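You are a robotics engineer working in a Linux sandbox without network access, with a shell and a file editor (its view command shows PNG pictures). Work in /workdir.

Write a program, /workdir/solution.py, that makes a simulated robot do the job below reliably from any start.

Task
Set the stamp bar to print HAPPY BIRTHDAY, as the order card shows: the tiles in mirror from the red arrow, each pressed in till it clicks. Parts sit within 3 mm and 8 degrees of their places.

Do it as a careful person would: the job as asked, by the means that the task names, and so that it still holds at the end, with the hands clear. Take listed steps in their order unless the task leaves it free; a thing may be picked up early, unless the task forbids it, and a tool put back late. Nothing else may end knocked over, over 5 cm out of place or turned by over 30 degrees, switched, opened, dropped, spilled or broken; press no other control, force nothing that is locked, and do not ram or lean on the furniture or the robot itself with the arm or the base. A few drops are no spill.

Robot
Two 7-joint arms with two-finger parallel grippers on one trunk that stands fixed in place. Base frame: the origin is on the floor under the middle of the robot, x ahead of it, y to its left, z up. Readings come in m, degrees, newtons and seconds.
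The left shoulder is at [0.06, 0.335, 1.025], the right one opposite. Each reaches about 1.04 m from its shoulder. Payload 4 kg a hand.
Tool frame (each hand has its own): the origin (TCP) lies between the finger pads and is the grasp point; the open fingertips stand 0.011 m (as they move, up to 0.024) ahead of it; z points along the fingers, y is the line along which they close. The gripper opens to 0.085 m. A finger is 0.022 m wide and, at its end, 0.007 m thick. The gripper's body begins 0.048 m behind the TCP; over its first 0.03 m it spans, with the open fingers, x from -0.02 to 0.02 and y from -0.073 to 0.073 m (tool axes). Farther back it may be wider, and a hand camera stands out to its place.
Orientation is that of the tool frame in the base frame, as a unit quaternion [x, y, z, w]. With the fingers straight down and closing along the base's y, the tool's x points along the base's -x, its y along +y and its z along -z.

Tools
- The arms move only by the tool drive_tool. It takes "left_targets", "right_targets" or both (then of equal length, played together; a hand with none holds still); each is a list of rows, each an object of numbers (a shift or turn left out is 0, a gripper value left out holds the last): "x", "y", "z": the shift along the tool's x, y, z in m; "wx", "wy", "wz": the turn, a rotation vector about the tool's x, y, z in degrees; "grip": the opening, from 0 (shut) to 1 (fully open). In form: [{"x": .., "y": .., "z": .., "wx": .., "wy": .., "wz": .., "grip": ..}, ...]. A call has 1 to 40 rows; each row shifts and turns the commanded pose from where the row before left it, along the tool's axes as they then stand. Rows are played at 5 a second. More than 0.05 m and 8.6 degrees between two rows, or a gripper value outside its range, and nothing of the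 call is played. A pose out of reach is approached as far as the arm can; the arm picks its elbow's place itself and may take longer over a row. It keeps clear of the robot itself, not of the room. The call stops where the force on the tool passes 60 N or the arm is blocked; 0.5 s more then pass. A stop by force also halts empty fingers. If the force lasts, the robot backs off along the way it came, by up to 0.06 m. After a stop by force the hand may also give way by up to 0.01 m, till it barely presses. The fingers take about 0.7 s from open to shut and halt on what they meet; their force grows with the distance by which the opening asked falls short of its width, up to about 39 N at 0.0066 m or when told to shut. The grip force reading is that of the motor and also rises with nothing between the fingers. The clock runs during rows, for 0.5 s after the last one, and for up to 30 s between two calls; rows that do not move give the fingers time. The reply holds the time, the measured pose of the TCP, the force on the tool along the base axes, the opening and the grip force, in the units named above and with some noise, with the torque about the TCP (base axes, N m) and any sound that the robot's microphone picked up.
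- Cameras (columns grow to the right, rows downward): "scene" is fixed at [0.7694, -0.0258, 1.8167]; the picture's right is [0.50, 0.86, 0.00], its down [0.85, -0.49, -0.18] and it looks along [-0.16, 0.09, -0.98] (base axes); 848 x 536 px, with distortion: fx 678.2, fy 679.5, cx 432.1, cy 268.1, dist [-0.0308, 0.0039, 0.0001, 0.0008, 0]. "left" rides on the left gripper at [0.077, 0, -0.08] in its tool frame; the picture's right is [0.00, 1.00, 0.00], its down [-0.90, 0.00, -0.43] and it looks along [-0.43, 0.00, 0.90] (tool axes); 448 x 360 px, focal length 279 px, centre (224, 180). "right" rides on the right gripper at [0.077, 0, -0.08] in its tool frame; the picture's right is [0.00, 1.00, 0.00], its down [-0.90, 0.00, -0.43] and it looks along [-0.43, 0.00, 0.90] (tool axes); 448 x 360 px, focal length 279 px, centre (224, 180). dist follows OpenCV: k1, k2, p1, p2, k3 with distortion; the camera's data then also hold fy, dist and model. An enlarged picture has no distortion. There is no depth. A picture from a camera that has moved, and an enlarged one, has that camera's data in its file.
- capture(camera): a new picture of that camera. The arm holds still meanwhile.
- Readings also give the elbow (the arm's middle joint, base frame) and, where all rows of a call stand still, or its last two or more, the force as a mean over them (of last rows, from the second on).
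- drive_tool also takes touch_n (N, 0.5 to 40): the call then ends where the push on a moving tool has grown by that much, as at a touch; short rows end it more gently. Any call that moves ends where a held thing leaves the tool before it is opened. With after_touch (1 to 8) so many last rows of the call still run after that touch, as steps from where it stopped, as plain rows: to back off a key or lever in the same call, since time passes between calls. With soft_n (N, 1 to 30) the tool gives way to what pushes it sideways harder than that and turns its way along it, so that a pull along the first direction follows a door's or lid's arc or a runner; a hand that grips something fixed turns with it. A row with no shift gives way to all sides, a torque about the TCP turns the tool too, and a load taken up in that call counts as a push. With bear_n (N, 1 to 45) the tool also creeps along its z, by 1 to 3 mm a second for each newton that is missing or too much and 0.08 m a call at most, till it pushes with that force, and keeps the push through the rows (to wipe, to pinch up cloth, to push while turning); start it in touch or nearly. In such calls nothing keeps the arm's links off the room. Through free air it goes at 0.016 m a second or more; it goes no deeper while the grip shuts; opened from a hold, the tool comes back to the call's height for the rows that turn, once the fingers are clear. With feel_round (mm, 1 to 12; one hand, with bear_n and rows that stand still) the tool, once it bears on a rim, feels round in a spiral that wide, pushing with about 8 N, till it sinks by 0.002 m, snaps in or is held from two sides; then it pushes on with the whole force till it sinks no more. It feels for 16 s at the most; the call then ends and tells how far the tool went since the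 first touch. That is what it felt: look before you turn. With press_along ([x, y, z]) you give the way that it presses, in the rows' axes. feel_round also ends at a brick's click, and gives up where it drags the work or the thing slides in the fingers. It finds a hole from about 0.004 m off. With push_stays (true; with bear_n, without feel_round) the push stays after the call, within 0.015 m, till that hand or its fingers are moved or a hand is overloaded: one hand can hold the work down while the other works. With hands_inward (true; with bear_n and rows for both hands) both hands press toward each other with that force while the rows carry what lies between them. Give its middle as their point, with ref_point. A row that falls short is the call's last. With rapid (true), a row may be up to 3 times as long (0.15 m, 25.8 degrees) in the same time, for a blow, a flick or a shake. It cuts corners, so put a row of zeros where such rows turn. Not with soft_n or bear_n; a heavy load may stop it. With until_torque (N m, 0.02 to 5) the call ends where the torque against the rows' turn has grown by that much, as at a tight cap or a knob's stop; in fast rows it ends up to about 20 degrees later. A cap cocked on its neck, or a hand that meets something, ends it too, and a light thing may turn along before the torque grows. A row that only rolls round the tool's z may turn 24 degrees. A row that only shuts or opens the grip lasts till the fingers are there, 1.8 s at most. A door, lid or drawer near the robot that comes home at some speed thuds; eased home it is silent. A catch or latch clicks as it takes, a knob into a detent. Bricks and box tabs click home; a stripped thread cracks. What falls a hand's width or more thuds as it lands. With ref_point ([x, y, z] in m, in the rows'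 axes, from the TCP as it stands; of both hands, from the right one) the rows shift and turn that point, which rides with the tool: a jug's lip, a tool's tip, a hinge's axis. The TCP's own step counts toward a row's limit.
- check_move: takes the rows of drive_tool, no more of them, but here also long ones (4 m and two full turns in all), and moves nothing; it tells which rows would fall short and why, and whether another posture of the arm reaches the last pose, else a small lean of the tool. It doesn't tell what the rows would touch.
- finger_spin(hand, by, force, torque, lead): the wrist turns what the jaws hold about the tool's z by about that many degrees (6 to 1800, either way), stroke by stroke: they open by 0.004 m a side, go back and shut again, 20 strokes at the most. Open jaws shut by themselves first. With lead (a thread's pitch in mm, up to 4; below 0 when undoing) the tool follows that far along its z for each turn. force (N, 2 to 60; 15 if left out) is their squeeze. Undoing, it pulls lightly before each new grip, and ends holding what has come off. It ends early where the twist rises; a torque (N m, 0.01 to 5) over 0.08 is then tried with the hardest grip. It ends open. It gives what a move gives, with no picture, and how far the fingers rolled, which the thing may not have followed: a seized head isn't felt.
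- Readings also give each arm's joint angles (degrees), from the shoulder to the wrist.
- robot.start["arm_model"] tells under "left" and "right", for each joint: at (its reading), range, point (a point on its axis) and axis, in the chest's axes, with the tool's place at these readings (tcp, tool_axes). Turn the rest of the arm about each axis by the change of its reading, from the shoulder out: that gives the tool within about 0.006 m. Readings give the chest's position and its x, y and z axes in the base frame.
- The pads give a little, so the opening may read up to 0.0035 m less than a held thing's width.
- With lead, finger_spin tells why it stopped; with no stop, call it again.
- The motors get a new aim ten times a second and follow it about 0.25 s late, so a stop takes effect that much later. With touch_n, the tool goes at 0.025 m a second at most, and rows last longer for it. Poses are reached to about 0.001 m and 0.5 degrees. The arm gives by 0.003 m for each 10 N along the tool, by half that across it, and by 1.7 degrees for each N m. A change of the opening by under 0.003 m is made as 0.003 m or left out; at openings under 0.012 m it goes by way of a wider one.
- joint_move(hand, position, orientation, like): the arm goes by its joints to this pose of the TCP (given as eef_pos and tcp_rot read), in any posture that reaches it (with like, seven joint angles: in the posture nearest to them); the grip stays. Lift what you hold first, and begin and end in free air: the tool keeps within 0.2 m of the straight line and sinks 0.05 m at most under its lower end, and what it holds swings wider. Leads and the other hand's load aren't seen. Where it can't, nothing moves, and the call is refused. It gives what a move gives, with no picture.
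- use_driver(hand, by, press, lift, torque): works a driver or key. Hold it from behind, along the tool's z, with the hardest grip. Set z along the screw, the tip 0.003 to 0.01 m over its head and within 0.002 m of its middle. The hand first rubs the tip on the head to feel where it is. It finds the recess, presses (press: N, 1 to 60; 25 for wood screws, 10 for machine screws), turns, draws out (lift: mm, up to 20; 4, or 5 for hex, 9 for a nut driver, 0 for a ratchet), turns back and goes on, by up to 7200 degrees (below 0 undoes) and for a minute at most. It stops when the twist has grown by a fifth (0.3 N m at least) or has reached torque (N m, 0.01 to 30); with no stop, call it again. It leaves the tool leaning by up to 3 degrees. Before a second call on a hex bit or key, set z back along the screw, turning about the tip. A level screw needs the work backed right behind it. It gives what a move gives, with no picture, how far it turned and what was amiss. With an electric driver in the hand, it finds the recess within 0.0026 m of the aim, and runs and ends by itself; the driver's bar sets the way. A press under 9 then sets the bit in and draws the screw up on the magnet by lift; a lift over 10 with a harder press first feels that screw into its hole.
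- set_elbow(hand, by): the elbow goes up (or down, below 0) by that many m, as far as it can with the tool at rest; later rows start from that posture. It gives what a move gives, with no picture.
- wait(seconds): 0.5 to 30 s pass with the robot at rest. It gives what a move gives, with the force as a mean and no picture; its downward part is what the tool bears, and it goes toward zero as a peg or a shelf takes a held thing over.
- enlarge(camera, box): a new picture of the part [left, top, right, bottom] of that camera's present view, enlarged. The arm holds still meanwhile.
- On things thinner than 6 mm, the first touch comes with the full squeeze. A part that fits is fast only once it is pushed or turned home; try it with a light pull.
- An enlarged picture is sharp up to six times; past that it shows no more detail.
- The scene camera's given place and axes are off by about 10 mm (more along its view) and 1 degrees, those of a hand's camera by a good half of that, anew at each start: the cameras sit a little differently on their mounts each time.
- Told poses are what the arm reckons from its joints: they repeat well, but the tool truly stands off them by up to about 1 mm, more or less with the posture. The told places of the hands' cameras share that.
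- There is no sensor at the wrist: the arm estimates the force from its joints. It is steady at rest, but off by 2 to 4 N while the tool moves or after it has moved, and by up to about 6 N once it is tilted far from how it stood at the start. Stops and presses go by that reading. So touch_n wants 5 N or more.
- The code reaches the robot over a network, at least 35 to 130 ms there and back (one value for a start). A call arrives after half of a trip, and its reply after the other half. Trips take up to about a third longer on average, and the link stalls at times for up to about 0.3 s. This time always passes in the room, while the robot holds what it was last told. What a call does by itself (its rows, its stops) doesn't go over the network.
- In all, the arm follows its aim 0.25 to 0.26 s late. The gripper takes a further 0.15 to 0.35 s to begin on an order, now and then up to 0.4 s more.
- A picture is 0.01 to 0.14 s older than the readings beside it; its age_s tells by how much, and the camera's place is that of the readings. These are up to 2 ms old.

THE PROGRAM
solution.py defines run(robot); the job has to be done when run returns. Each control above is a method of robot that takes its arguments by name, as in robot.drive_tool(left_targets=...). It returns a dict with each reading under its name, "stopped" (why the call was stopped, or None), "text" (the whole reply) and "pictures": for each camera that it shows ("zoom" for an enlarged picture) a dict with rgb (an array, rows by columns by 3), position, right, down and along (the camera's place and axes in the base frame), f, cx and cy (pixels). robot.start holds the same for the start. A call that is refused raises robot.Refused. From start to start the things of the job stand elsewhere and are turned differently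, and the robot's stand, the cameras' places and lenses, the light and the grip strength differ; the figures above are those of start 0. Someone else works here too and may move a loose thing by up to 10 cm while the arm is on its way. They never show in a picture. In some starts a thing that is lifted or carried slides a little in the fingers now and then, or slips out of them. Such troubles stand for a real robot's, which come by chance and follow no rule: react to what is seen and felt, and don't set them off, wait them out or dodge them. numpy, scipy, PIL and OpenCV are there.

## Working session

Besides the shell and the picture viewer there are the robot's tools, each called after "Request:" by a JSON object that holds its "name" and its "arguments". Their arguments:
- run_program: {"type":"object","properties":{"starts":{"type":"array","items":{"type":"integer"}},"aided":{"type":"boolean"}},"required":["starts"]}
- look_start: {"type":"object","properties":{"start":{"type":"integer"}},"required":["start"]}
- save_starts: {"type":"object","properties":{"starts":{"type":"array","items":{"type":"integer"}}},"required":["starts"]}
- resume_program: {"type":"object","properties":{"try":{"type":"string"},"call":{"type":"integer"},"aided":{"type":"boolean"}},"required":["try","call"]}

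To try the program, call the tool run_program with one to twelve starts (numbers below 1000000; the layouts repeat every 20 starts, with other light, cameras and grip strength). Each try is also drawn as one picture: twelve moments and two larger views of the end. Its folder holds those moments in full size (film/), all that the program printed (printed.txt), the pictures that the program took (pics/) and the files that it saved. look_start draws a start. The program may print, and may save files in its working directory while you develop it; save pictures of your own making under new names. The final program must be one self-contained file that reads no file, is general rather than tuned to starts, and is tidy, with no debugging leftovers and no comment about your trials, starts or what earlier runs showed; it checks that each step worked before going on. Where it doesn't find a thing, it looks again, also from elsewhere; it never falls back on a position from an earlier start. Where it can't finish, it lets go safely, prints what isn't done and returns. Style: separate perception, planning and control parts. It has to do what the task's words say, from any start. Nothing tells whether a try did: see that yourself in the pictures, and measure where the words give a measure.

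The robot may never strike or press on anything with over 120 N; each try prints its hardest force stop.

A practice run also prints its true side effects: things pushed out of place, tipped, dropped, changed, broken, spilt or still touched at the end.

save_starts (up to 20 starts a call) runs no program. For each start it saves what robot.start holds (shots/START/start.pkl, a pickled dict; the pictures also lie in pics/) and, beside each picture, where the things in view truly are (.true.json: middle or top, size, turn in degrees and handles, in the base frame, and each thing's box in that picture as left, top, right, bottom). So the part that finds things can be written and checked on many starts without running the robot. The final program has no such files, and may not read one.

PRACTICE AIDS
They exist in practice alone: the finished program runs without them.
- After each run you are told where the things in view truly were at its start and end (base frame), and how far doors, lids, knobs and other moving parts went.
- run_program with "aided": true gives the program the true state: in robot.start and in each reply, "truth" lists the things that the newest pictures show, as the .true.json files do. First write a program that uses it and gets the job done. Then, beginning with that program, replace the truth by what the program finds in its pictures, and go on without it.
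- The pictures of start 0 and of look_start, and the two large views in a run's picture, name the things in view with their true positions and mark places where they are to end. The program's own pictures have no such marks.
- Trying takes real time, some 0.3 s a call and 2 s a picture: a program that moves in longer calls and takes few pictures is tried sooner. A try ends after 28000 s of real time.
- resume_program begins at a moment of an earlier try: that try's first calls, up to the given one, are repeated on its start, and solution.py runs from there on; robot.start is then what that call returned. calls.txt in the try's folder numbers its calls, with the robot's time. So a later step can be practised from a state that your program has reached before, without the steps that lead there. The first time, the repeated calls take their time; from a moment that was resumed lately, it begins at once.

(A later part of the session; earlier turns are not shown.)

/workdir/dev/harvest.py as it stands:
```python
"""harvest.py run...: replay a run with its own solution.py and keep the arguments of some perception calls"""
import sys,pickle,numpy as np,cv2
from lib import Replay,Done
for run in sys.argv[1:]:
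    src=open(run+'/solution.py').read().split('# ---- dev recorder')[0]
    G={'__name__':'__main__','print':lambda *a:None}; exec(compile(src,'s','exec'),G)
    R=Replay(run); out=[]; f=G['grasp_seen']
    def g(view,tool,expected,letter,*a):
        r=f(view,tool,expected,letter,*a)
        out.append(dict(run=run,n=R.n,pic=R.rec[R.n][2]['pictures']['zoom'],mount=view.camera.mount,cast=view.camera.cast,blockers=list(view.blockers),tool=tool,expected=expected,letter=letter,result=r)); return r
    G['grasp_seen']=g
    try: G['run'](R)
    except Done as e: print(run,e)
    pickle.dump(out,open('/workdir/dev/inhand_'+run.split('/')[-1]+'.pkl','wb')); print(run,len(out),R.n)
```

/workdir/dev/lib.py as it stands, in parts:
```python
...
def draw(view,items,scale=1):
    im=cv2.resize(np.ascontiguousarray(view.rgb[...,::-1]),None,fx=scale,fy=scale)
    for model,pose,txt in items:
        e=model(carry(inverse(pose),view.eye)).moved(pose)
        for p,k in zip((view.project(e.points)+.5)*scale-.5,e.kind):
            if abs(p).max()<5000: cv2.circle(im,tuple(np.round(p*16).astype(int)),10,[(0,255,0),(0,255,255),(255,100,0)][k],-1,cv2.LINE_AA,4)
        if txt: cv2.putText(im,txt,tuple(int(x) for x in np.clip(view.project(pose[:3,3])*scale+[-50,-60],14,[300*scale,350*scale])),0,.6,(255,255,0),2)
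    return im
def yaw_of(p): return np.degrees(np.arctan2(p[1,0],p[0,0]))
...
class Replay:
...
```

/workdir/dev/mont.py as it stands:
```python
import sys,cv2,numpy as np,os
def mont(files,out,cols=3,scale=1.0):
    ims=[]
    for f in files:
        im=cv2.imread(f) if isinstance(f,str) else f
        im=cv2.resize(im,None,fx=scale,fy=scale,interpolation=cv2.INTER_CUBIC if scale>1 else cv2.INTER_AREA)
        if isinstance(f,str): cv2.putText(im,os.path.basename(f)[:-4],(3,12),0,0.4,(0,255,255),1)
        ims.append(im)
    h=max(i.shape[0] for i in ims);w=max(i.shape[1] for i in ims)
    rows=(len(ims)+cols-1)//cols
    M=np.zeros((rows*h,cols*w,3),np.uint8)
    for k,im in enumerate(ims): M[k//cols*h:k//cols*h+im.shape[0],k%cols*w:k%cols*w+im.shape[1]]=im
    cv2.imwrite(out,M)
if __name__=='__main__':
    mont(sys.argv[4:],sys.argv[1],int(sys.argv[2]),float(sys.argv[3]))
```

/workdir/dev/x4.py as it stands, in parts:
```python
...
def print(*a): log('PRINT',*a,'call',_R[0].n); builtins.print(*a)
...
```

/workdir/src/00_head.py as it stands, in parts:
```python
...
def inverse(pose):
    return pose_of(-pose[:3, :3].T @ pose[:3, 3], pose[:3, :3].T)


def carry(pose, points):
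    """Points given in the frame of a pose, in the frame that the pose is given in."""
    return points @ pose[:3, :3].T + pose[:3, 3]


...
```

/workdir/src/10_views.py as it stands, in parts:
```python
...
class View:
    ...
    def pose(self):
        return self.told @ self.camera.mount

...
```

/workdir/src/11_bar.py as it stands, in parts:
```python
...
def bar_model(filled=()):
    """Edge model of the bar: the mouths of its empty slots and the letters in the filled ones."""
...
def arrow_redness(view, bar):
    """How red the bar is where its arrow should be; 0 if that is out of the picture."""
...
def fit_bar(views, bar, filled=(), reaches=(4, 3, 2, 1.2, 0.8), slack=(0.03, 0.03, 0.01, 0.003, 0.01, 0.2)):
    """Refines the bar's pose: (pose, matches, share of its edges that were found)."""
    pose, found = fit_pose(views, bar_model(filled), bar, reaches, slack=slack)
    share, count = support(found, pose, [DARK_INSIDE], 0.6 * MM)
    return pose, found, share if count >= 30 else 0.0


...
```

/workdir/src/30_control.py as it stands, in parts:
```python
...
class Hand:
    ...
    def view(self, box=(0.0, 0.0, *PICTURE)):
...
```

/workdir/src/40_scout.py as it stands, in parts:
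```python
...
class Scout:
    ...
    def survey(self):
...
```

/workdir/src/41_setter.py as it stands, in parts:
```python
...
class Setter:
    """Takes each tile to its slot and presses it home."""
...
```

Request:
{"name": "run_program", "arguments": {"starts": [3,2,4,5,7,8,9,10], "aided": true}}

```text
start 3: the program ran to its end; ended at 1591 s after 1256 calls; force stops 0; side effects: none; picture: runs/011_start3/film.png
truly, at the start (base frame, m): stamp bar middle [0.574, 0.063, 0.771], turned -64.0 degrees; stamp tile middle [0.666, 0.26, 0.77], turned 77.0 degrees; stamp tile middle [0.483, 0.462, 0.771], turned 0.0 degrees; stamp tile middle [0.834, -0.16, 0.771], turned 36.0 degrees; stamp tile middle [0.65, -0.316, 0.771], turned -160.0 degrees; stamp tile middle [0.486, -0.19, 0.77], turned -31.0 degrees; stamp tile middle [0.53, -0.311, 0.771], turned 104.0 degrees; stamp tile middle [0.632, 0.526, 0.771], turned -164.0 degrees; stamp tile middle [0.74, 0.484, 0.771], turned -92.0 degrees; stamp tile middle [0.711, -0.058, 0.771], turned 132.0 degrees; stamp tile middle [0.589, -0.321, 0.771], turned -58.0 degrees; stamp tile middle [0.49, 0.322, 0.771], turned 132.0 degrees; stamp tile middle [0.805, 0.444, 0.771], turned 75.0 degrees; stamp tile middle [0.704, 0.228, 0.771], turned 12.0 degrees; stamp tile middle [0.489, -0.159, 0.771], turned 147.0 degrees; stamp tile middle [0.542, 0.313, 0.777], turned -90.0 degrees
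truly, at the end (base frame, m): stamp bar middle [0.575, 0.062, 0.771], turned -63.0 degrees; stamp tile middle [0.54, 0.129, 0.785], turned 117.0 degrees; stamp tile middle [0.629, -0.044, 0.785], turned -63.0 degrees; stamp tile middle [0.609, -0.005, 0.785], turned -62.0 degrees; stamp tile middle [0.619, -0.024, 0.785], turned -63.0 degrees; stamp tile middle [0.51, 0.187, 0.785], turned -63.0 degrees; stamp tile middle [0.59, 0.033, 0.785], turned -63.0 degrees; stamp tile middle [0.58, 0.052, 0.785], turned -62.0 degrees; stamp tile middle [0.644, 0.107, 0.771], turned -60.0 degrees; stamp tile middle [0.56, 0.091, 0.785], turned -62.0 degrees; stamp tile middle [0.55, 0.11, 0.785], turned -63.0 degrees; stamp tile middle [0.639, -0.063, 0.785], turned 117.0 degrees; stamp tile middle [0.53, 0.148, 0.785], turned -63.0 degrees; stamp tile middle [0.52, 0.168, 0.785], turned -63.0 degrees; stamp tile middle [0.6, 0.014, 0.785], turned -63.0 degrees; stamp tile middle [0.542, 0.313, 0.777], turned -90.0 degrees
truly, parts that move: spray bottle trigger turns from 0 (shut) to 20 (open) degrees: -0 at the start, -0 to -0 on the way, -0 at the end; turntable plate turns from 0 (shut) to 360 (open) degrees: -0 at the start, -0 to -0 on the way, -0 at the end
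slot 2 (A): the tile is not where it was
slot 11 (H): the tile is not where it was
slot 11 (H): the tile is not where it was
slot 11 (H): the tile is not where it was
slot 11 (H): the tile is not where it was
slot 11 (H): the tile is not where it was
slot 11 (H): the tile is not where it was
slot 11 (H): the tile is not where it was
Not done: I in slot 8

start 2: the program ran to its end; ended at 5137 s after 2765 calls; force stops 0; side effects: none; picture: runs/011_start2/film.png
truly, at the start (base frame, m): stamp bar middle [0.55, 0.03, 0.769], turned -90.0 degrees; stamp tile middle [0.431, 0.095, 0.773], turned -117.0 degrees; stamp tile middle [0.517, 0.429, 0.771], turned 62.0 degrees; stamp tile middle [0.406, -0.142, 0.773], turned -139.0 degrees; stamp tile middle [0.47, -0.391, 0.771], turned 143.0 degrees; stamp tile middle [0.574, -0.372, 0.771], turned 64.0 degrees; stamp tile middle [0.617, -0.094, 0.771], turned -166.0 degrees; stamp tile middle [0.403, 0.285, 0.771], turned 6.0 degrees; stamp tile middle [0.499, 0.121, 0.771], turned -4.0 degrees; stamp tile middle [0.384, 0.041, 0.771], turned -84.0 degrees; stamp tile middle [0.467, -0.098, 0.773], turned -132.0 degrees; stamp tile middle [0.419, 0.425, 0.771], turned 148.0 degrees; stamp tile middle [0.603, 0.349, 0.771], turned 149.0 degrees; stamp tile middle [0.449, 0.141, 0.773], turned 38.0 degrees; stamp tile middle [0.631, -0.2, 0.771], turned 61.0 degrees; spray bottle trigger middle [0.728, -0.308, 0.985], turned to -0.0 degrees (shut 0.0, open 20.0)
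truly, at the end (base frame, m): stamp bar middle [0.549, 0.031, 0.769], turned -91.0 degrees; stamp tile middle [0.55, 0.106, 0.783], turned -91.0 degrees; stamp tile middle [0.517, 0.424, 0.771], turned 65.0 degrees; stamp tile middle [0.548, -0.045, 0.783], turned -91.0 degrees; stamp tile middle [0.548, -0.066, 0.783], turned -91.0 degrees; stamp tile middle [0.55, 0.171, 0.783], turned -91.0 degrees; stamp tile middle [0.548, -0.002, 0.783], turned -91.0 degrees; stamp tile middle [0.549, 0.02, 0.783], turned -91.0 degrees; stamp tile middle [0.549, 0.042, 0.783], turned 89.0 degrees; stamp tile middle [0.549, 0.063, 0.783], turned -91.0 degrees; stamp tile middle [0.43, 0.144, 0.773], turned 60.0 degrees; stamp tile middle [0.609, -0.06, 0.771], turned 0.0 degrees; stamp tile middle [0.55, 0.128, 0.783], turned -91.0 degrees; stamp tile middle [0.55, 0.15, 0.783], turned -91.0 degrees; stamp tile middle [0.548, -0.023, 0.783], turned -91.0 degrees; stamp tile middle [0.498, 0.315, 0.777], turned -91.0 degrees
truly, parts that move: spray bottle trigger turns from 0 (shut) to 20 (open) degrees: -0 at the start, -0 to -0 on the way, -0 at the end; turntable plate turns from 0 (shut) to 360 (open) degrees: -0 at the start, -0 to -0 on the way, -0 at the end
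lot 2 (A): the tile is not where it was
slot 2 (A): the fingers met something on their way down
slot 2 (A): the tile is not where it was
slot 10 (T): the tile is not where it was
slot 10 (T): the fingers met something on their way down
slot 12 (D): the tile is not where it was
slot 12 (D): the tile is not where it was
slot 12 (D): the fingers met something on their way down
slot 12 (D): the right hand finds no way
slot 12 (D): the right hand finds no way
slot 12 (D): the right hand finds no way
slot 12 (D): the right hand finds no way
slot 13 (A): the right hand finds no way
slot 13 (A): the right hand finds no way
slot 13 (A): the tile is not where it was
slot 13 (A): the tile is not where it was
slot 13 (A): the tile is not where it was
slot 2 (A): the tile is not where it was
slot 2 (A): the tile is not where it was
slot 2 (A): the tile is not where it was
slot 2 (A): the tile is not where it was
slot 2 (A): the tile is not where it was
slot 2 (A): the tile is not where it was
slot 2 (A): the tile is not where it was
slot 10 (T): the tile is not where it was
slot 10 (T): the tile is not where it was
slot 10 (T): the tile is not where it was
slot 12 (D): the tile is not where it was
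slot 12 (D): the tile is not where it was
slot 12 (D): the tile is not where it was
slot 12 (D): the fingers met something on their way down
slot 12 (D): the tile is not where it was
slot 12 (D): the tile is not where it was
slot 12 (D): the tile is not where it was
slot 1 (H) does not look right
slot 3 (P) does not look right
slot 4 (P) does not look right
slot 5 (Y) does not look right
slot 6 (*) does not look right
slot 7 (B) does not look right
slot 1 (H): the tile is not where it was
slot 1 (H): the stamp bar is not where it was
slot 1 (H): the stamp bar is not where it was
slot 1 (H): the stamp bar is not where it was
slot 1 (H): the stamp bar is not where it was
slot 1 (H): the stamp bar is not where it was
slot 1 (H): the stamp bar is not where it was
slot 2 (A): the tile is not where it was
slot 2 (A): the tile is not where it was
slot 2 (A): the tile is not where it was
slot 2 (A): the tile is not where it was
slot 2 (A): the tile is not where it was
slot 2 (A): the fingers met something on their way down
slot 2 (A): the tile is not where it was
slot 3 (P): the tile is not where it was
slot 3 (P): the tile is not where it was
slot 3 (P): there is no place for the tile in hand
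slot 12 (D): the tile is not where it was
Not done: H in slot 1, A in slot 2, T in slot 10

start 4: the program ran to its end; ended at 638 s after 692 calls; force stops 0; side effects: none; picture: runs/011_start4/film.png
truly, at the start (base frame, m): stamp bar middle [0.434, -0.07, 0.771], turned -123.0 degrees; stamp tile middle [0.45, 0.118, 0.771], turned 139.0 degrees; stamp tile middle [0.581, 0.347, 0.771], turned -123.0 degrees; stamp tile middle [0.44, -0.491, 0.771], turned -7.0 degrees; stamp tile middle [0.487, -0.501, 0.771], turned 103.0 degrees; stamp tile middle [0.34, -0.47, 0.771], turned -161.0 degrees; stamp tile middle [0.388, -0.479, 0.771], turned 172.0 degrees; stamp tile middle [0.473, 0.355, 0.771], turned 133.0 degrees; stamp tile middle [0.339, 0.181, 0.771], turned -149.0 degrees; stamp tile middle [0.539, -0.258, 0.771], turned 134.0 degrees; stamp tile middle [0.541, -0.455, 0.771], turned 114.0 degrees; stamp tile middle [0.375, 0.357, 0.771], turned -158.0 degrees; stamp tile middle [0.333, 0.251, 0.771], turned 10.0 degrees; stamp tile middle [0.57, 0.289, 0.771], turned 128.0 degrees; stamp tile middle [0.606, -0.342, 0.771], turned 111.0 degrees; spray bottle trigger middle [0.678, -0.408, 0.985], turned to -0.0 degrees (shut 0.0, open 20.0)
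truly, at the end (base frame, m): stamp bar middle [0.436, -0.073, 0.771], turned -123.0 degrees; stamp tile middle [0.361, -0.191, 0.786], turned -123.0 degrees; stamp tile middle [0.372, -0.172, 0.786], turned -123.0 degrees; stamp tile middle [0.396, -0.136, 0.786], turned -123.0 degrees; stamp tile middle [0.384, -0.154, 0.786], turned -123.0 degrees; stamp tile middle [0.512, 0.046, 0.784], turned -123.0 degrees; stamp tile middle [0.419, -0.1, 0.785], turned -123.0 degrees; stamp tile middle [0.431, -0.082, 0.785], turned -123.0 degrees; stamp tile middle [0.442, -0.063, 0.785], turned -123.0 degrees; stamp tile middle [0.454, -0.045, 0.785], turned -123.0 degrees; stamp tile middle [0.466, -0.027, 0.785], turned -123.0 degrees; stamp tile middle [0.477, -0.009, 0.784], turned 57.0 degrees; stamp tile middle [0.489, 0.009, 0.784], turned -123.0 degrees; stamp tile middle [0.501, 0.027, 0.784], turned -123.0 degrees; stamp tile middle [0.407, -0.118, 0.786], turned -123.0 degrees; stamp tile middle [0.453, -0.404, 0.777], turned -90.0 degrees
truly, parts that move: spray bottle trigger turns from 0 (shut) to 20 (open) degrees: -0 at the start, -0 to -0 on the way, -0 at the end; turntable plate turns from 0 (shut) to 360 (open) degrees: -0 at the start, -0 to -0 on the way, -0 at the end
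slot 11 (H): there is no place for the tile in hand
setting the tile aside: there is no place for the tile in hand
The bar is set: every tile has been pressed home.

start 5: the program ran to its end; ended at 564 s after 477 calls; force stops 0; side effects: none; picture: runs/011_start5/film.png
truly, at the start (base frame, m): stamp bar middle [0.49, 0.012, 0.769], turned -86.0 degrees; stamp tile middle [0.345, 0.171, 0.771], turned -37.0 degrees; stamp tile middle [0.427, 0.427, 0.771], turned 77.0 degrees; stamp tile middle [0.355, -0.375, 0.771], turned -96.0 degrees; stamp tile middle [0.564, -0.358, 0.771], turned -129.0 degrees; stamp tile middle [0.402, 0.049, 0.773], turned 152.0 degrees; stamp tile middle [0.699, -0.217, 0.771], turned 101.0 degrees; stamp tile middle [0.555, 0.494, 0.771], turned -130.0 degrees; stamp tile middle [0.576, 0.141, 0.771], turned 136.0 degrees; stamp tile middle [0.368, -0.134, 0.773], turned 103.0 degrees; stamp tile middle [0.407, -0.022, 0.773], turned 100.0 degrees; stamp tile middle [0.59, 0.395, 0.771], turned -62.0 degrees; stamp tile middle [0.416, 0.177, 0.773], turned -143.0 degrees; stamp tile middle [0.389, 0.113, 0.773], turned 159.0 degrees; stamp tile middle [0.559, -0.071, 0.771], turned 174.0 degrees; spray bottle trigger middle [0.678, -0.308, 0.985], turned to -0.0 degrees (shut 0.0, open 20.0)
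truly, at the end (base frame, m): stamp bar middle [0.49, 0.013, 0.769], turned -86.0 degrees; stamp tile middle [0.5, -0.127, 0.783], turned -86.0 degrees; stamp tile middle [0.481, 0.131, 0.783], turned -86.0 degrees; stamp tile middle [0.497, -0.084, 0.783], turned -86.0 degrees; stamp tile middle [0.496, -0.063, 0.783], turned -86.0 degrees; stamp tile middle [0.494, -0.041, 0.783], turned -86.0 degrees; stamp tile middle [0.492, -0.02, 0.783], turned -86.0 degrees; stamp tile middle [0.491, 0.002, 0.783], turned -86.0 degrees; stamp tile middle [0.489, 0.023, 0.783], turned 94.0 degrees; stamp tile middle [0.488, 0.045, 0.783], turned -86.0 degrees; stamp tile middle [0.486, 0.067, 0.783], turned -86.0 degrees; stamp tile middle [0.485, 0.088, 0.783], turned -86.0 degrees; stamp tile middle [0.483, 0.11, 0.783], turned -86.0 degrees; stamp tile middle [0.499, -0.106, 0.783], turned -86.0 degrees; stamp tile middle [0.48, 0.153, 0.783], turned -86.0 degrees; stamp tile middle [0.45, 0.315, 0.777], turned -90.0 degrees
truly, parts that move: spray bottle trigger turns from 0 (shut) to 20 (open) degrees: -0 at the start, -0 to -0 on the way, -0 at the end
The bar is set: every tile has been pressed home.

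start 7: the program ran to its end; ended at 1424 s after 1172 calls; force stops 0; side effects: ms glyph on the floor; picture: runs/011_start7/film.png
truly, at the start (base frame, m): stamp bar middle [0.464, -0.036, 0.769], turned -87.0 degrees; stamp tile middle [0.511, 0.204, 0.771], turned 66.0 degrees; stamp tile middle [0.579, 0.091, 0.771], turned -139.0 degrees; stamp tile middle [0.574, -0.288, 0.771], turned -83.0 degrees; stamp tile middle [0.368, -0.089, 0.773], turned -48.0 degrees; stamp tile middle [0.488, -0.424, 0.771], turned 151.0 degrees; stamp tile middle [0.384, -0.182, 0.773], turned 96.0 degrees; stamp tile middle [0.354, 0.086, 0.773], turned -134.0 degrees; stamp tile middle [0.349, -0.027, 0.773], turned 157.0 degrees; stamp tile middle [0.37, -0.424, 0.771], turned 109.0 degrees; stamp tile middle [0.286, -0.332, 0.771], turned -120.0 degrees; stamp tile middle [0.312, 0.415, 0.771], turned 75.0 degrees; stamp tile middle [0.503, 0.273, 0.771], turned 147.0 degrees; stamp tile middle [0.425, 0.165, 0.77], turned 90.0 degrees; stamp tile middle [0.301, -0.43, 0.771], turned 171.0 degrees; spray bottle trigger middle [0.628, -0.358, 0.985], turned to -0.0 degrees (shut 0.0, open 20.0)
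truly, at the end (base frame, m): stamp bar middle [0.464, -0.036, 0.769], turned -86.0 degrees; stamp tile middle [0.459, 0.04, 0.783], turned 94.0 degrees; stamp tile middle [0.472, -0.154, 0.783], turned -86.0 degrees; stamp tile middle [0.469, -0.111, 0.783], turned -86.0 degrees; stamp tile middle [0.47, -0.133, 0.783], turned -86.0 degrees; stamp tile middle [0.468, -0.09, 0.783], turned -86.0 degrees; stamp tile middle [0.466, -0.068, 0.783], turned -86.0 degrees; stamp tile middle [0.465, -0.047, 0.783], turned -86.0 degrees; stamp tile middle [0.464, -0.025, 0.783], turned 94.0 degrees; stamp tile middle [0.462, -0.004, 0.783], turned -86.0 degrees; stamp tile middle [0.461, 0.018, 0.783], turned -86.0 degrees; stamp tile middle [0.473, -0.176, 0.783], turned 94.0 degrees; stamp tile middle [0.458, 0.061, 0.783], turned -86.0 degrees; stamp tile middle [0.799, -0.036, 0.013], turned 94.0 degrees; stamp tile middle [0.455, 0.104, 0.783], turned -87.0 degrees; spray bottle trigger middle [0.628, -0.358, 0.985], turned to -0.0 degrees (shut 0.0, open 20.0)
truly, parts that move: spray bottle trigger turns from 0 (shut) to 20 (open) degrees: -0 at the start, -0 to -0 on the way, -0 at the end; turntable plate turns from 0 (shut) to 360 (open) degrees: -0 at the start, -0 to -0 on the way, -0 at the end
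slot 13 (A): the tile is not where it was
slot 13 (A): the tile is not where it was
slot 13 (A): the tile is not where it was
slot 13 (A): the tile is not where it was
slot 13 (A): the tile is not where it was
slot 13 (A): the tile is not where it was
slot 13 (A): the tile is not where it was
slot 13 (A): the tile is not where it was
slot 13 (A): the tile is not where it was
slot 13 (A): the tile is not where it was
slot 13 (A): the tile is not where it was
slot 13 (A): the tile is not where it was
slot 13 (A): the tile is not where it was
slot 13 (A): the tile is not where it was
slot 13 (A): the tile is not where it was
slot 13 (A): the tile is not where it was
slot 13 (A): the tile is not where it was
slot 13 (A): the tile is not where it was
slot 13 (A): the tile is not where it was
slot 13 (A): the tile is not where it was
slot 13 (A): the tile is not where it was
slot 13 (A): the tile is not where it was
slot 13 (A): the tile is not where it was
slot 13 (A): the tile is not where it was
slot 13 (A): the tile is not where it was
slot 13 (A): the tile is not where it was
slot 13 (A): the tile is not where it was
Not done: A in slot 13

start 8: the program ran to its end; ended at 81 s after 74 calls; force stops 0; side effects: none; picture: runs/011_start8/film.png
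truly, at the start (base frame, m): stamp bar middle [0.46, -0.078, 0.769], turned -97.0 degrees; stamp tile middle [0.556, 0.29, 0.771], turned 115.0 degrees; stamp tile middle [0.526, 0.183, 0.771], turned 155.0 degrees; stamp tile middle [0.3, -0.038, 0.771], turned -136.0 degrees; stamp tile middle [0.318, -0.107, 0.773], turned -157.0 degrees; stamp tile middle [0.453, -0.482, 0.771], turned -40.0 degrees; stamp tile middle [0.29, -0.286, 0.771], turned 46.0 degrees; stamp tile middle [0.37, -0.022, 0.773], turned 36.0 degrees; stamp tile middle [0.31, 0.02, 0.772], turned -108.0 degrees; stamp tile middle [0.364, -0.475, 0.771], turned 85.0 degrees; stamp tile middle [0.29, -0.188, 0.771], turned 86.0 degrees; stamp tile middle [0.35, 0.384, 0.771], turned 5.0 degrees; stamp tile middle [0.536, 0.074, 0.771], turned -36.0 degrees; stamp tile middle [0.444, 0.361, 0.771], turned 123.0 degrees; stamp tile middle [0.514, -0.472, 0.771], turned -2.0 degrees; spray bottle trigger middle [0.628, -0.408, 0.985], turned to -0.0 degrees (shut 0.0, open 20.0)
truly, at the end (base frame, m): stamp bar middle [0.46, -0.078, 0.769], turned -97.0 degrees; stamp tile middle [0.556, 0.29, 0.771], turned 115.0 degrees; stamp tile middle [0.526, 0.183, 0.771], turned 155.0 degrees; stamp tile middle [0.3, -0.038, 0.771], turned -136.0 degrees; stamp tile middle [0.318, -0.107, 0.773], turned -157.0 degrees; stamp tile middle [0.453, -0.482, 0.771], turned -40.0 degrees; stamp tile middle [0.29, -0.286, 0.771], turned 46.0 degrees; stamp tile middle [0.37, -0.022, 0.773], turned 36.0 degrees; stamp tile middle [0.31, 0.02, 0.772], turned -108.0 degrees; stamp tile middle [0.364, -0.475, 0.771], turned 85.0 degrees; stamp tile middle [0.29, -0.188, 0.771], turned 86.0 degrees; stamp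 tile middle [0.35, 0.384, 0.771], turned 5.0 degrees; stamp tile middle [0.536, 0.074, 0.771], turned -36.0 degrees; stamp tile middle [0.444, 0.361, 0.771], turned 123.0 degrees; stamp tile middle [0.514, -0.472, 0.771], turned -2.0 degrees; spray bottle trigger middle [0.628, -0.408, 0.985], turned to -0.0 degrees (shut 0.0, open 20.0)
truly, parts that move: spray bottle trigger turns from 0 (shut) to 20 (open) degrees: -0 at the start, -0 to -0 on the way, -0 at the end; turntable plate turns from 0 (shut) to 360 (open) degrees: -0 at the start, -0 to -0 on the way, -0 at the end
Gave up: the left camera does not see the bar well enough
Not done: H in slot 1, A in slot 2, P in slot 3, P in slot 4, Y in slot 5, * in slot 6, B in slot 7, I in slot 8, R in slot 9, T in slot 10, H in slot 11, D in slot 12, A in slot 13, Y in slot 14

start 9: the program ran to its end; ended at 658 s after 564 calls; force stops 0; side effects: none; picture: runs/011_start9/film.png
truly, at the start (base frame, m): stamp bar middle [0.67, 0.083, 0.769], turned -93.0 degrees; stamp tile middle [0.602, 0.486, 0.771], turned 62.0 degrees; stamp tile middle [0.598, 0.245, 0.771], turned -125.0 degrees; stamp tile middle [0.827, -0.159, 0.771], turned 30.0 degrees; stamp tile middle [0.769, -0.171, 0.771], turned -73.0 degrees; stamp tile middle [0.535, -0.316, 0.771], turned 5.0 degrees; stamp tile middle [0.681, -0.337, 0.771], turned 109.0 degrees; stamp tile middle [0.511, 0.201, 0.773], turned -78.0 degrees; stamp tile middle [0.713, 0.501, 0.771], turned -16.0 degrees; stamp tile middle [0.585, -0.028, 0.773], turned -42.0 degrees; stamp tile middle [0.586, 0.141, 0.773], turned 20.0 degrees; stamp tile middle [0.545, 0.267, 0.771], turned 136.0 degrees; stamp tile middle [0.734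, 0.194, 0.771], turned 169.0 degrees; stamp tile middle [0.491, 0.115, 0.771], turned 113.0 degrees; stamp tile middle [0.592, -0.112, 0.77], turned 115.0 degrees; stamp tile middle [0.542, 0.313, 0.777], turned -90.0 degrees
truly, at the end (base frame, m): stamp bar middle [0.67, 0.085, 0.769], turned -93.0 degrees; stamp tile middle [0.674, 0.161, 0.783], turned 87.0 degrees; stamp tile middle [0.676, 0.204, 0.783], turned -93.0 degrees; stamp tile middle [0.666, 0.01, 0.783], turned -93.0 degrees; stamp tile middle [0.665, -0.012, 0.783], turned -93.0 degrees; stamp tile middle [0.668, 0.031, 0.783], turned -93.0 degrees; stamp tile middle [0.669, 0.053, 0.783], turned -93.0 degrees; stamp tile middle [0.67, 0.074, 0.783], turned -93.0 degrees; stamp tile middle [0.671, 0.096, 0.783], turned -93.0 degrees; stamp tile middle [0.672, 0.118, 0.783], turned -93.0 degrees; stamp tile middle [0.673, 0.139, 0.783], turned -93.0 degrees; stamp tile middle [0.663, -0.055, 0.783], turned -93.0 degrees; stamp tile middle [0.675, 0.182, 0.783], turned -93.0 degrees; stamp tile middle [0.664, -0.033, 0.783], turned -93.0 degrees; stamp tile middle [0.677, 0.225, 0.783], turned -93.0 degrees; stamp tile middle [0.542, 0.313, 0.777], turned -90.0 degrees
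truly, parts that move: spray bottle trigger turns from 0 (shut) to 20 (open) degrees: -0 at the start, -0 to -0 on the way, -0 at the end; turntable plate turns from 0 (shut) to 360 (open) degrees: -0 at the start, -0 to -0 on the way, -0 at the end
slot 8 (I): the tile is not where it was
The bar is set: every tile has been pressed home.

start 10: the program ran to its end; ended at 123 s after 96 calls; force stops 0; side effects: none; picture: runs/011_start10/film.png
truly, at the start (base frame, m): stamp bar middle [0.6, 0.03, 0.769], turned -90.0 degrees; stamp tile middle [0.541, 0.16, 0.771], turned 26.0 degrees; stamp tile middle [0.722, 0.136, 0.771], turned 162.0 degrees; stamp tile middle [0.536, -0.375, 0.771], turned 76.0 degrees; stamp tile middle [0.676, -0.301, 0.771], turned -28.0 degrees; stamp tile middle [0.456, -0.082, 0.773], turned 139.0 degrees; stamp tile middle [0.584, -0.386, 0.771], turned -176.0 degrees; stamp tile middle [0.687, 0.318, 0.771], turned 110.0 degrees; stamp tile middle [0.542, 0.051, 0.771], turned 148.0 degrees; stamp tile middle [0.461, -0.132, 0.773], turned 50.0 degrees; stamp tile middle [0.47, -0.022, 0.773], turned 147.0 degrees; stamp tile middle [0.437, 0.121, 0.773], turned 76.0 degrees; stamp tile middle [0.608, 0.22, 0.77], turned 44.0 degrees; stamp tile middle [0.453, 0.207, 0.771], turned -163.0 degrees; stamp tile middle [0.547, -0.065, 0.771], turned -109.0 degrees; stamp tile middle [0.55, -0.307, 0.777], turned -90.0 degrees
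truly, at the end (base frame, m): stamp bar middle [0.6, 0.03, 0.769], turned -90.0 degrees; stamp tile middle [0.541, 0.16, 0.771], turned 26.0 degrees; stamp tile middle [0.722, 0.136, 0.771], turned 162.0 degrees; stamp tile middle [0.536, -0.375, 0.771], turned 76.0 degrees; stamp tile middle [0.676, -0.301, 0.771], turned -28.0 degrees; stamp tile middle [0.456, -0.082, 0.773], turned 139.0 degrees; stamp tile middle [0.584, -0.386, 0.771], turned -176.0 degrees; stamp tile middle [0.687, 0.318, 0.771], turned 110.0 degrees; stamp tile middle [0.542, 0.051, 0.771], turned 148.0 degrees; stamp tile middle [0.461, -0.132, 0.773], turned 50.0 degrees; stamp tile middle [0.47, -0.022, 0.773], turned 147.0 degrees; stamp tile middle [0.437, 0.121, 0.773], turned 76.0 degrees; stamp tile middle [0.608, 0.22, 0.77], turned 44.0 degrees; stamp tile middle [0.453, 0.207, 0.771], turned -163.0 degrees; stamp tile middle [0.547, -0.065, 0.771], turned -109.0 degrees; stamp tile middle [0.478, 0.27, 0.777], turned -91.0 degrees
truly, parts that move: spray bottle trigger turns from 0 (shut) to 20 (open) degrees: -0 at the start, -0 to -0 on the way, -0 at the end
Gave up: the right camera does not see the bar well enough
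Not done: H in slot 1, A in slot 2, P in slot 3, P in slot 4, Y in slot 5, * in slot 6, B in slot 7, I in slot 8, R in slot 9, T in slot 10, H in slot 11, D in slot 12, A in slot 13, Y in slot 14
```

```bash
cd /workdir; awk 'NR%14==2' /tmp/mon.txt | tr '\n' '|'; echo; grep END runs/011_*/log.txt | sed 's/runs.011_//; s/.log.txt//' | tr '\n' '|'; echo
cat > dev/t.py <<'E'
from lib import *
ims=[]
for s,ns in ((8,None),(10,None)):
    R=Replay(f'/workdir/runs/011_start{s}')
    sb=globals().get('_sb') or sight_bar; _sb=sb
    def sight_bar(view,bar,arrow):
        r=_sb(view,bar,arrow); pose,found,share=fit_bar([view],bar)
        if share>.3 or R.n>60: print(s,R.n,arrow,bool(r),round(share,2),round(arrow_redness(view,pose),2),(carry(inverse(bar),pose[:3,3])*1000).round(1))
        if R.n>60 and not r: ims.append(draw(view,[(bar_model(),bar,f'{s}:{R.n}')],1))
        return r
    S=Setter(R)
    try: S.scout.survey()
    except (Trouble,Done) as e: print(e,S.table.bar[:3,3],yaw_of(S.table.bar))
ims=ims[:8]+[0*ims[0]]*(8-len(ims))
cv2.imwrite('/workdir/dev/m.png',np.vstack([np.hstack(ims[:4]),np.hstack(ims[4:])]))
E
cd dev; python t.py
```

```text
20:49:24 317 1 0.08|20:56:25 1228 13 0.73|21:03:25 1277 13 0.54|21:10:25 1278 13 0.90|21:17:26 750 7 0.79|21:24:26 753 7 1.12|21:31:27 765 7 0.76|21:38:27 795 7 0.82|21:45:27 505 3 0.29|21:52:27 498 3 0.42|21:59:28 493 3 0.19|22:06:28 492 3 0.63|22:13:28 492 3 0.65|22:20:29 495 3 0.24|22:27:29 493 3 0.33|
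start10:[123] END real 248 cpu 18|start2:[5137] END real 11895 cpu 3177|start3:[1591] END real 3180 cpu 358|start4:[638] END real 1488 cpu 51|start5:[564] END real 1274 cpu 47|start7:[1424] END real 2975 cpu 515|start8:[80] END real 174 cpu 17|start9:[658] END real 1446 cpu 59|
the left camera does not see the bar well enough [ 0.4668 -0.0848  0.7815] -96.47278997488812
the right camera does not see the bar well enough [0.6112 0.0419 0.7799] -89.65353339411062Traceback (most recent call last):
  File "/workdir/dev/t.py", line 14, in <module>
    ims=ims[:8]+[0*ims[0]]*(8-len(ims))
                   ~~~^^^
IndexError: list index out of range
```

```bash
cd /workdir; cat > dev/t.py <<'E'
from lib import *
import lib
ims=[]; _sb=sight_bar
for s,ns in ((8,None),(10,None)):
    R=Replay(f'/workdir/runs/011_start{s}')
    def sb(view,bar,arrow):
        r=_sb(view,bar,arrow); pose,found,share=fit_bar([view],bar)
        late=view.f<300 and abs(view.told[2,3]-1.17)>.03 or R.n>lastn+1
        if r or R.n>60: print(s,R.n,arrow,bool(r),round(share,2),round(arrow_redness(view,pose),2),(carry(inverse(bar),pose[:3,3])*1000).round(1))
        if not r and R.rec[R.n][0]=='enlarge' and R.n>60: ims.append(draw(view,[(bar_model(),bar,f'{s}:{R.n}')],1))
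        return r
    lastn=0; lib.sight_bar=sb
    S=Setter(R)
    try: S.scout.survey()
    except (Trouble,Done) as e: print(e,S.table.bar[:3,3],yaw_of(S.table.bar))
ims=ims[:8]+[0*ims[0]]*(8-len(ims))
cv2.imwrite('/workdir/dev/m.png',np.vstack([np.hstack(ims[:4]),np.hstack(ims[4:])]))
E
cd dev; python t.py | cut -c1-80
```

```text
8 63 True True 0.27 -0.0 [-2.1  0.2  4.6]
8 66 False False 0.55 0.75 [ 1.7  1.1 -0.6]
8 69 False False 0.46 0.68 [-1.  -1.3  0.2]
8 72 False True 1.0 0.0 [-3.1  2.9 -0.2]
the left camera does not see the bar well enough [ 0.4668 -0.0848  0.7815] -96.4
10 57 True True 0.99 0.91 [-0.  0.  0.]
10 57 True True 0.99 1.1 [ 0.9  1.5 -0.7]
10 60 False True 0.99 0.0 [ 0.7  0.1 -0.2]
10 63 False False 0.55 0.0 [-1.6  1.6 -2.1]
10 66 False False 0.27 0.0 [1.6 1.6 0.2]
10 69 False False 0.2 0.0 [-0.2 -1.   2.2]
10 72 False False 0.1 0.0 [ 1.2  0.2 -0.9]
10 75 False True 0.43 0.0 [2.2 0.6 4.1]
10 79 True False 0.0 0.0 [0. 0. 0.]
10 79 True False 0.0 0.0 [0. 0. 0.]
10 79 True False 0.1 -0.03 [ 4.6 -3.6  1.5]
10 79 True False 0.54 -0.03 [ -3.  -10.2   4.5]
10 79 True False 0.12 -0.03 [-5.9 -0.9  1.3]
10 79 True False 0.2 -0.03 [-6.3 10.3 -5.7]
10 82 True False 0.1 -0.02 [ 0.1  0.6 -0.4]
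10 85 True False 0.16 0.0 [-0.2  0.5 -3.1]
10 88 True False 0.12 -0.03 [-1.3 -0.2 -8.9]
10 91 True True 0.17 -0.03 [-0.5 -2.3  2.6]
10 94 False True 0.99 0.68 [1.9 2.5 0.5]
the right camera does not see the bar well enough [0.6112 0.0419 0.7799] -89.653
```

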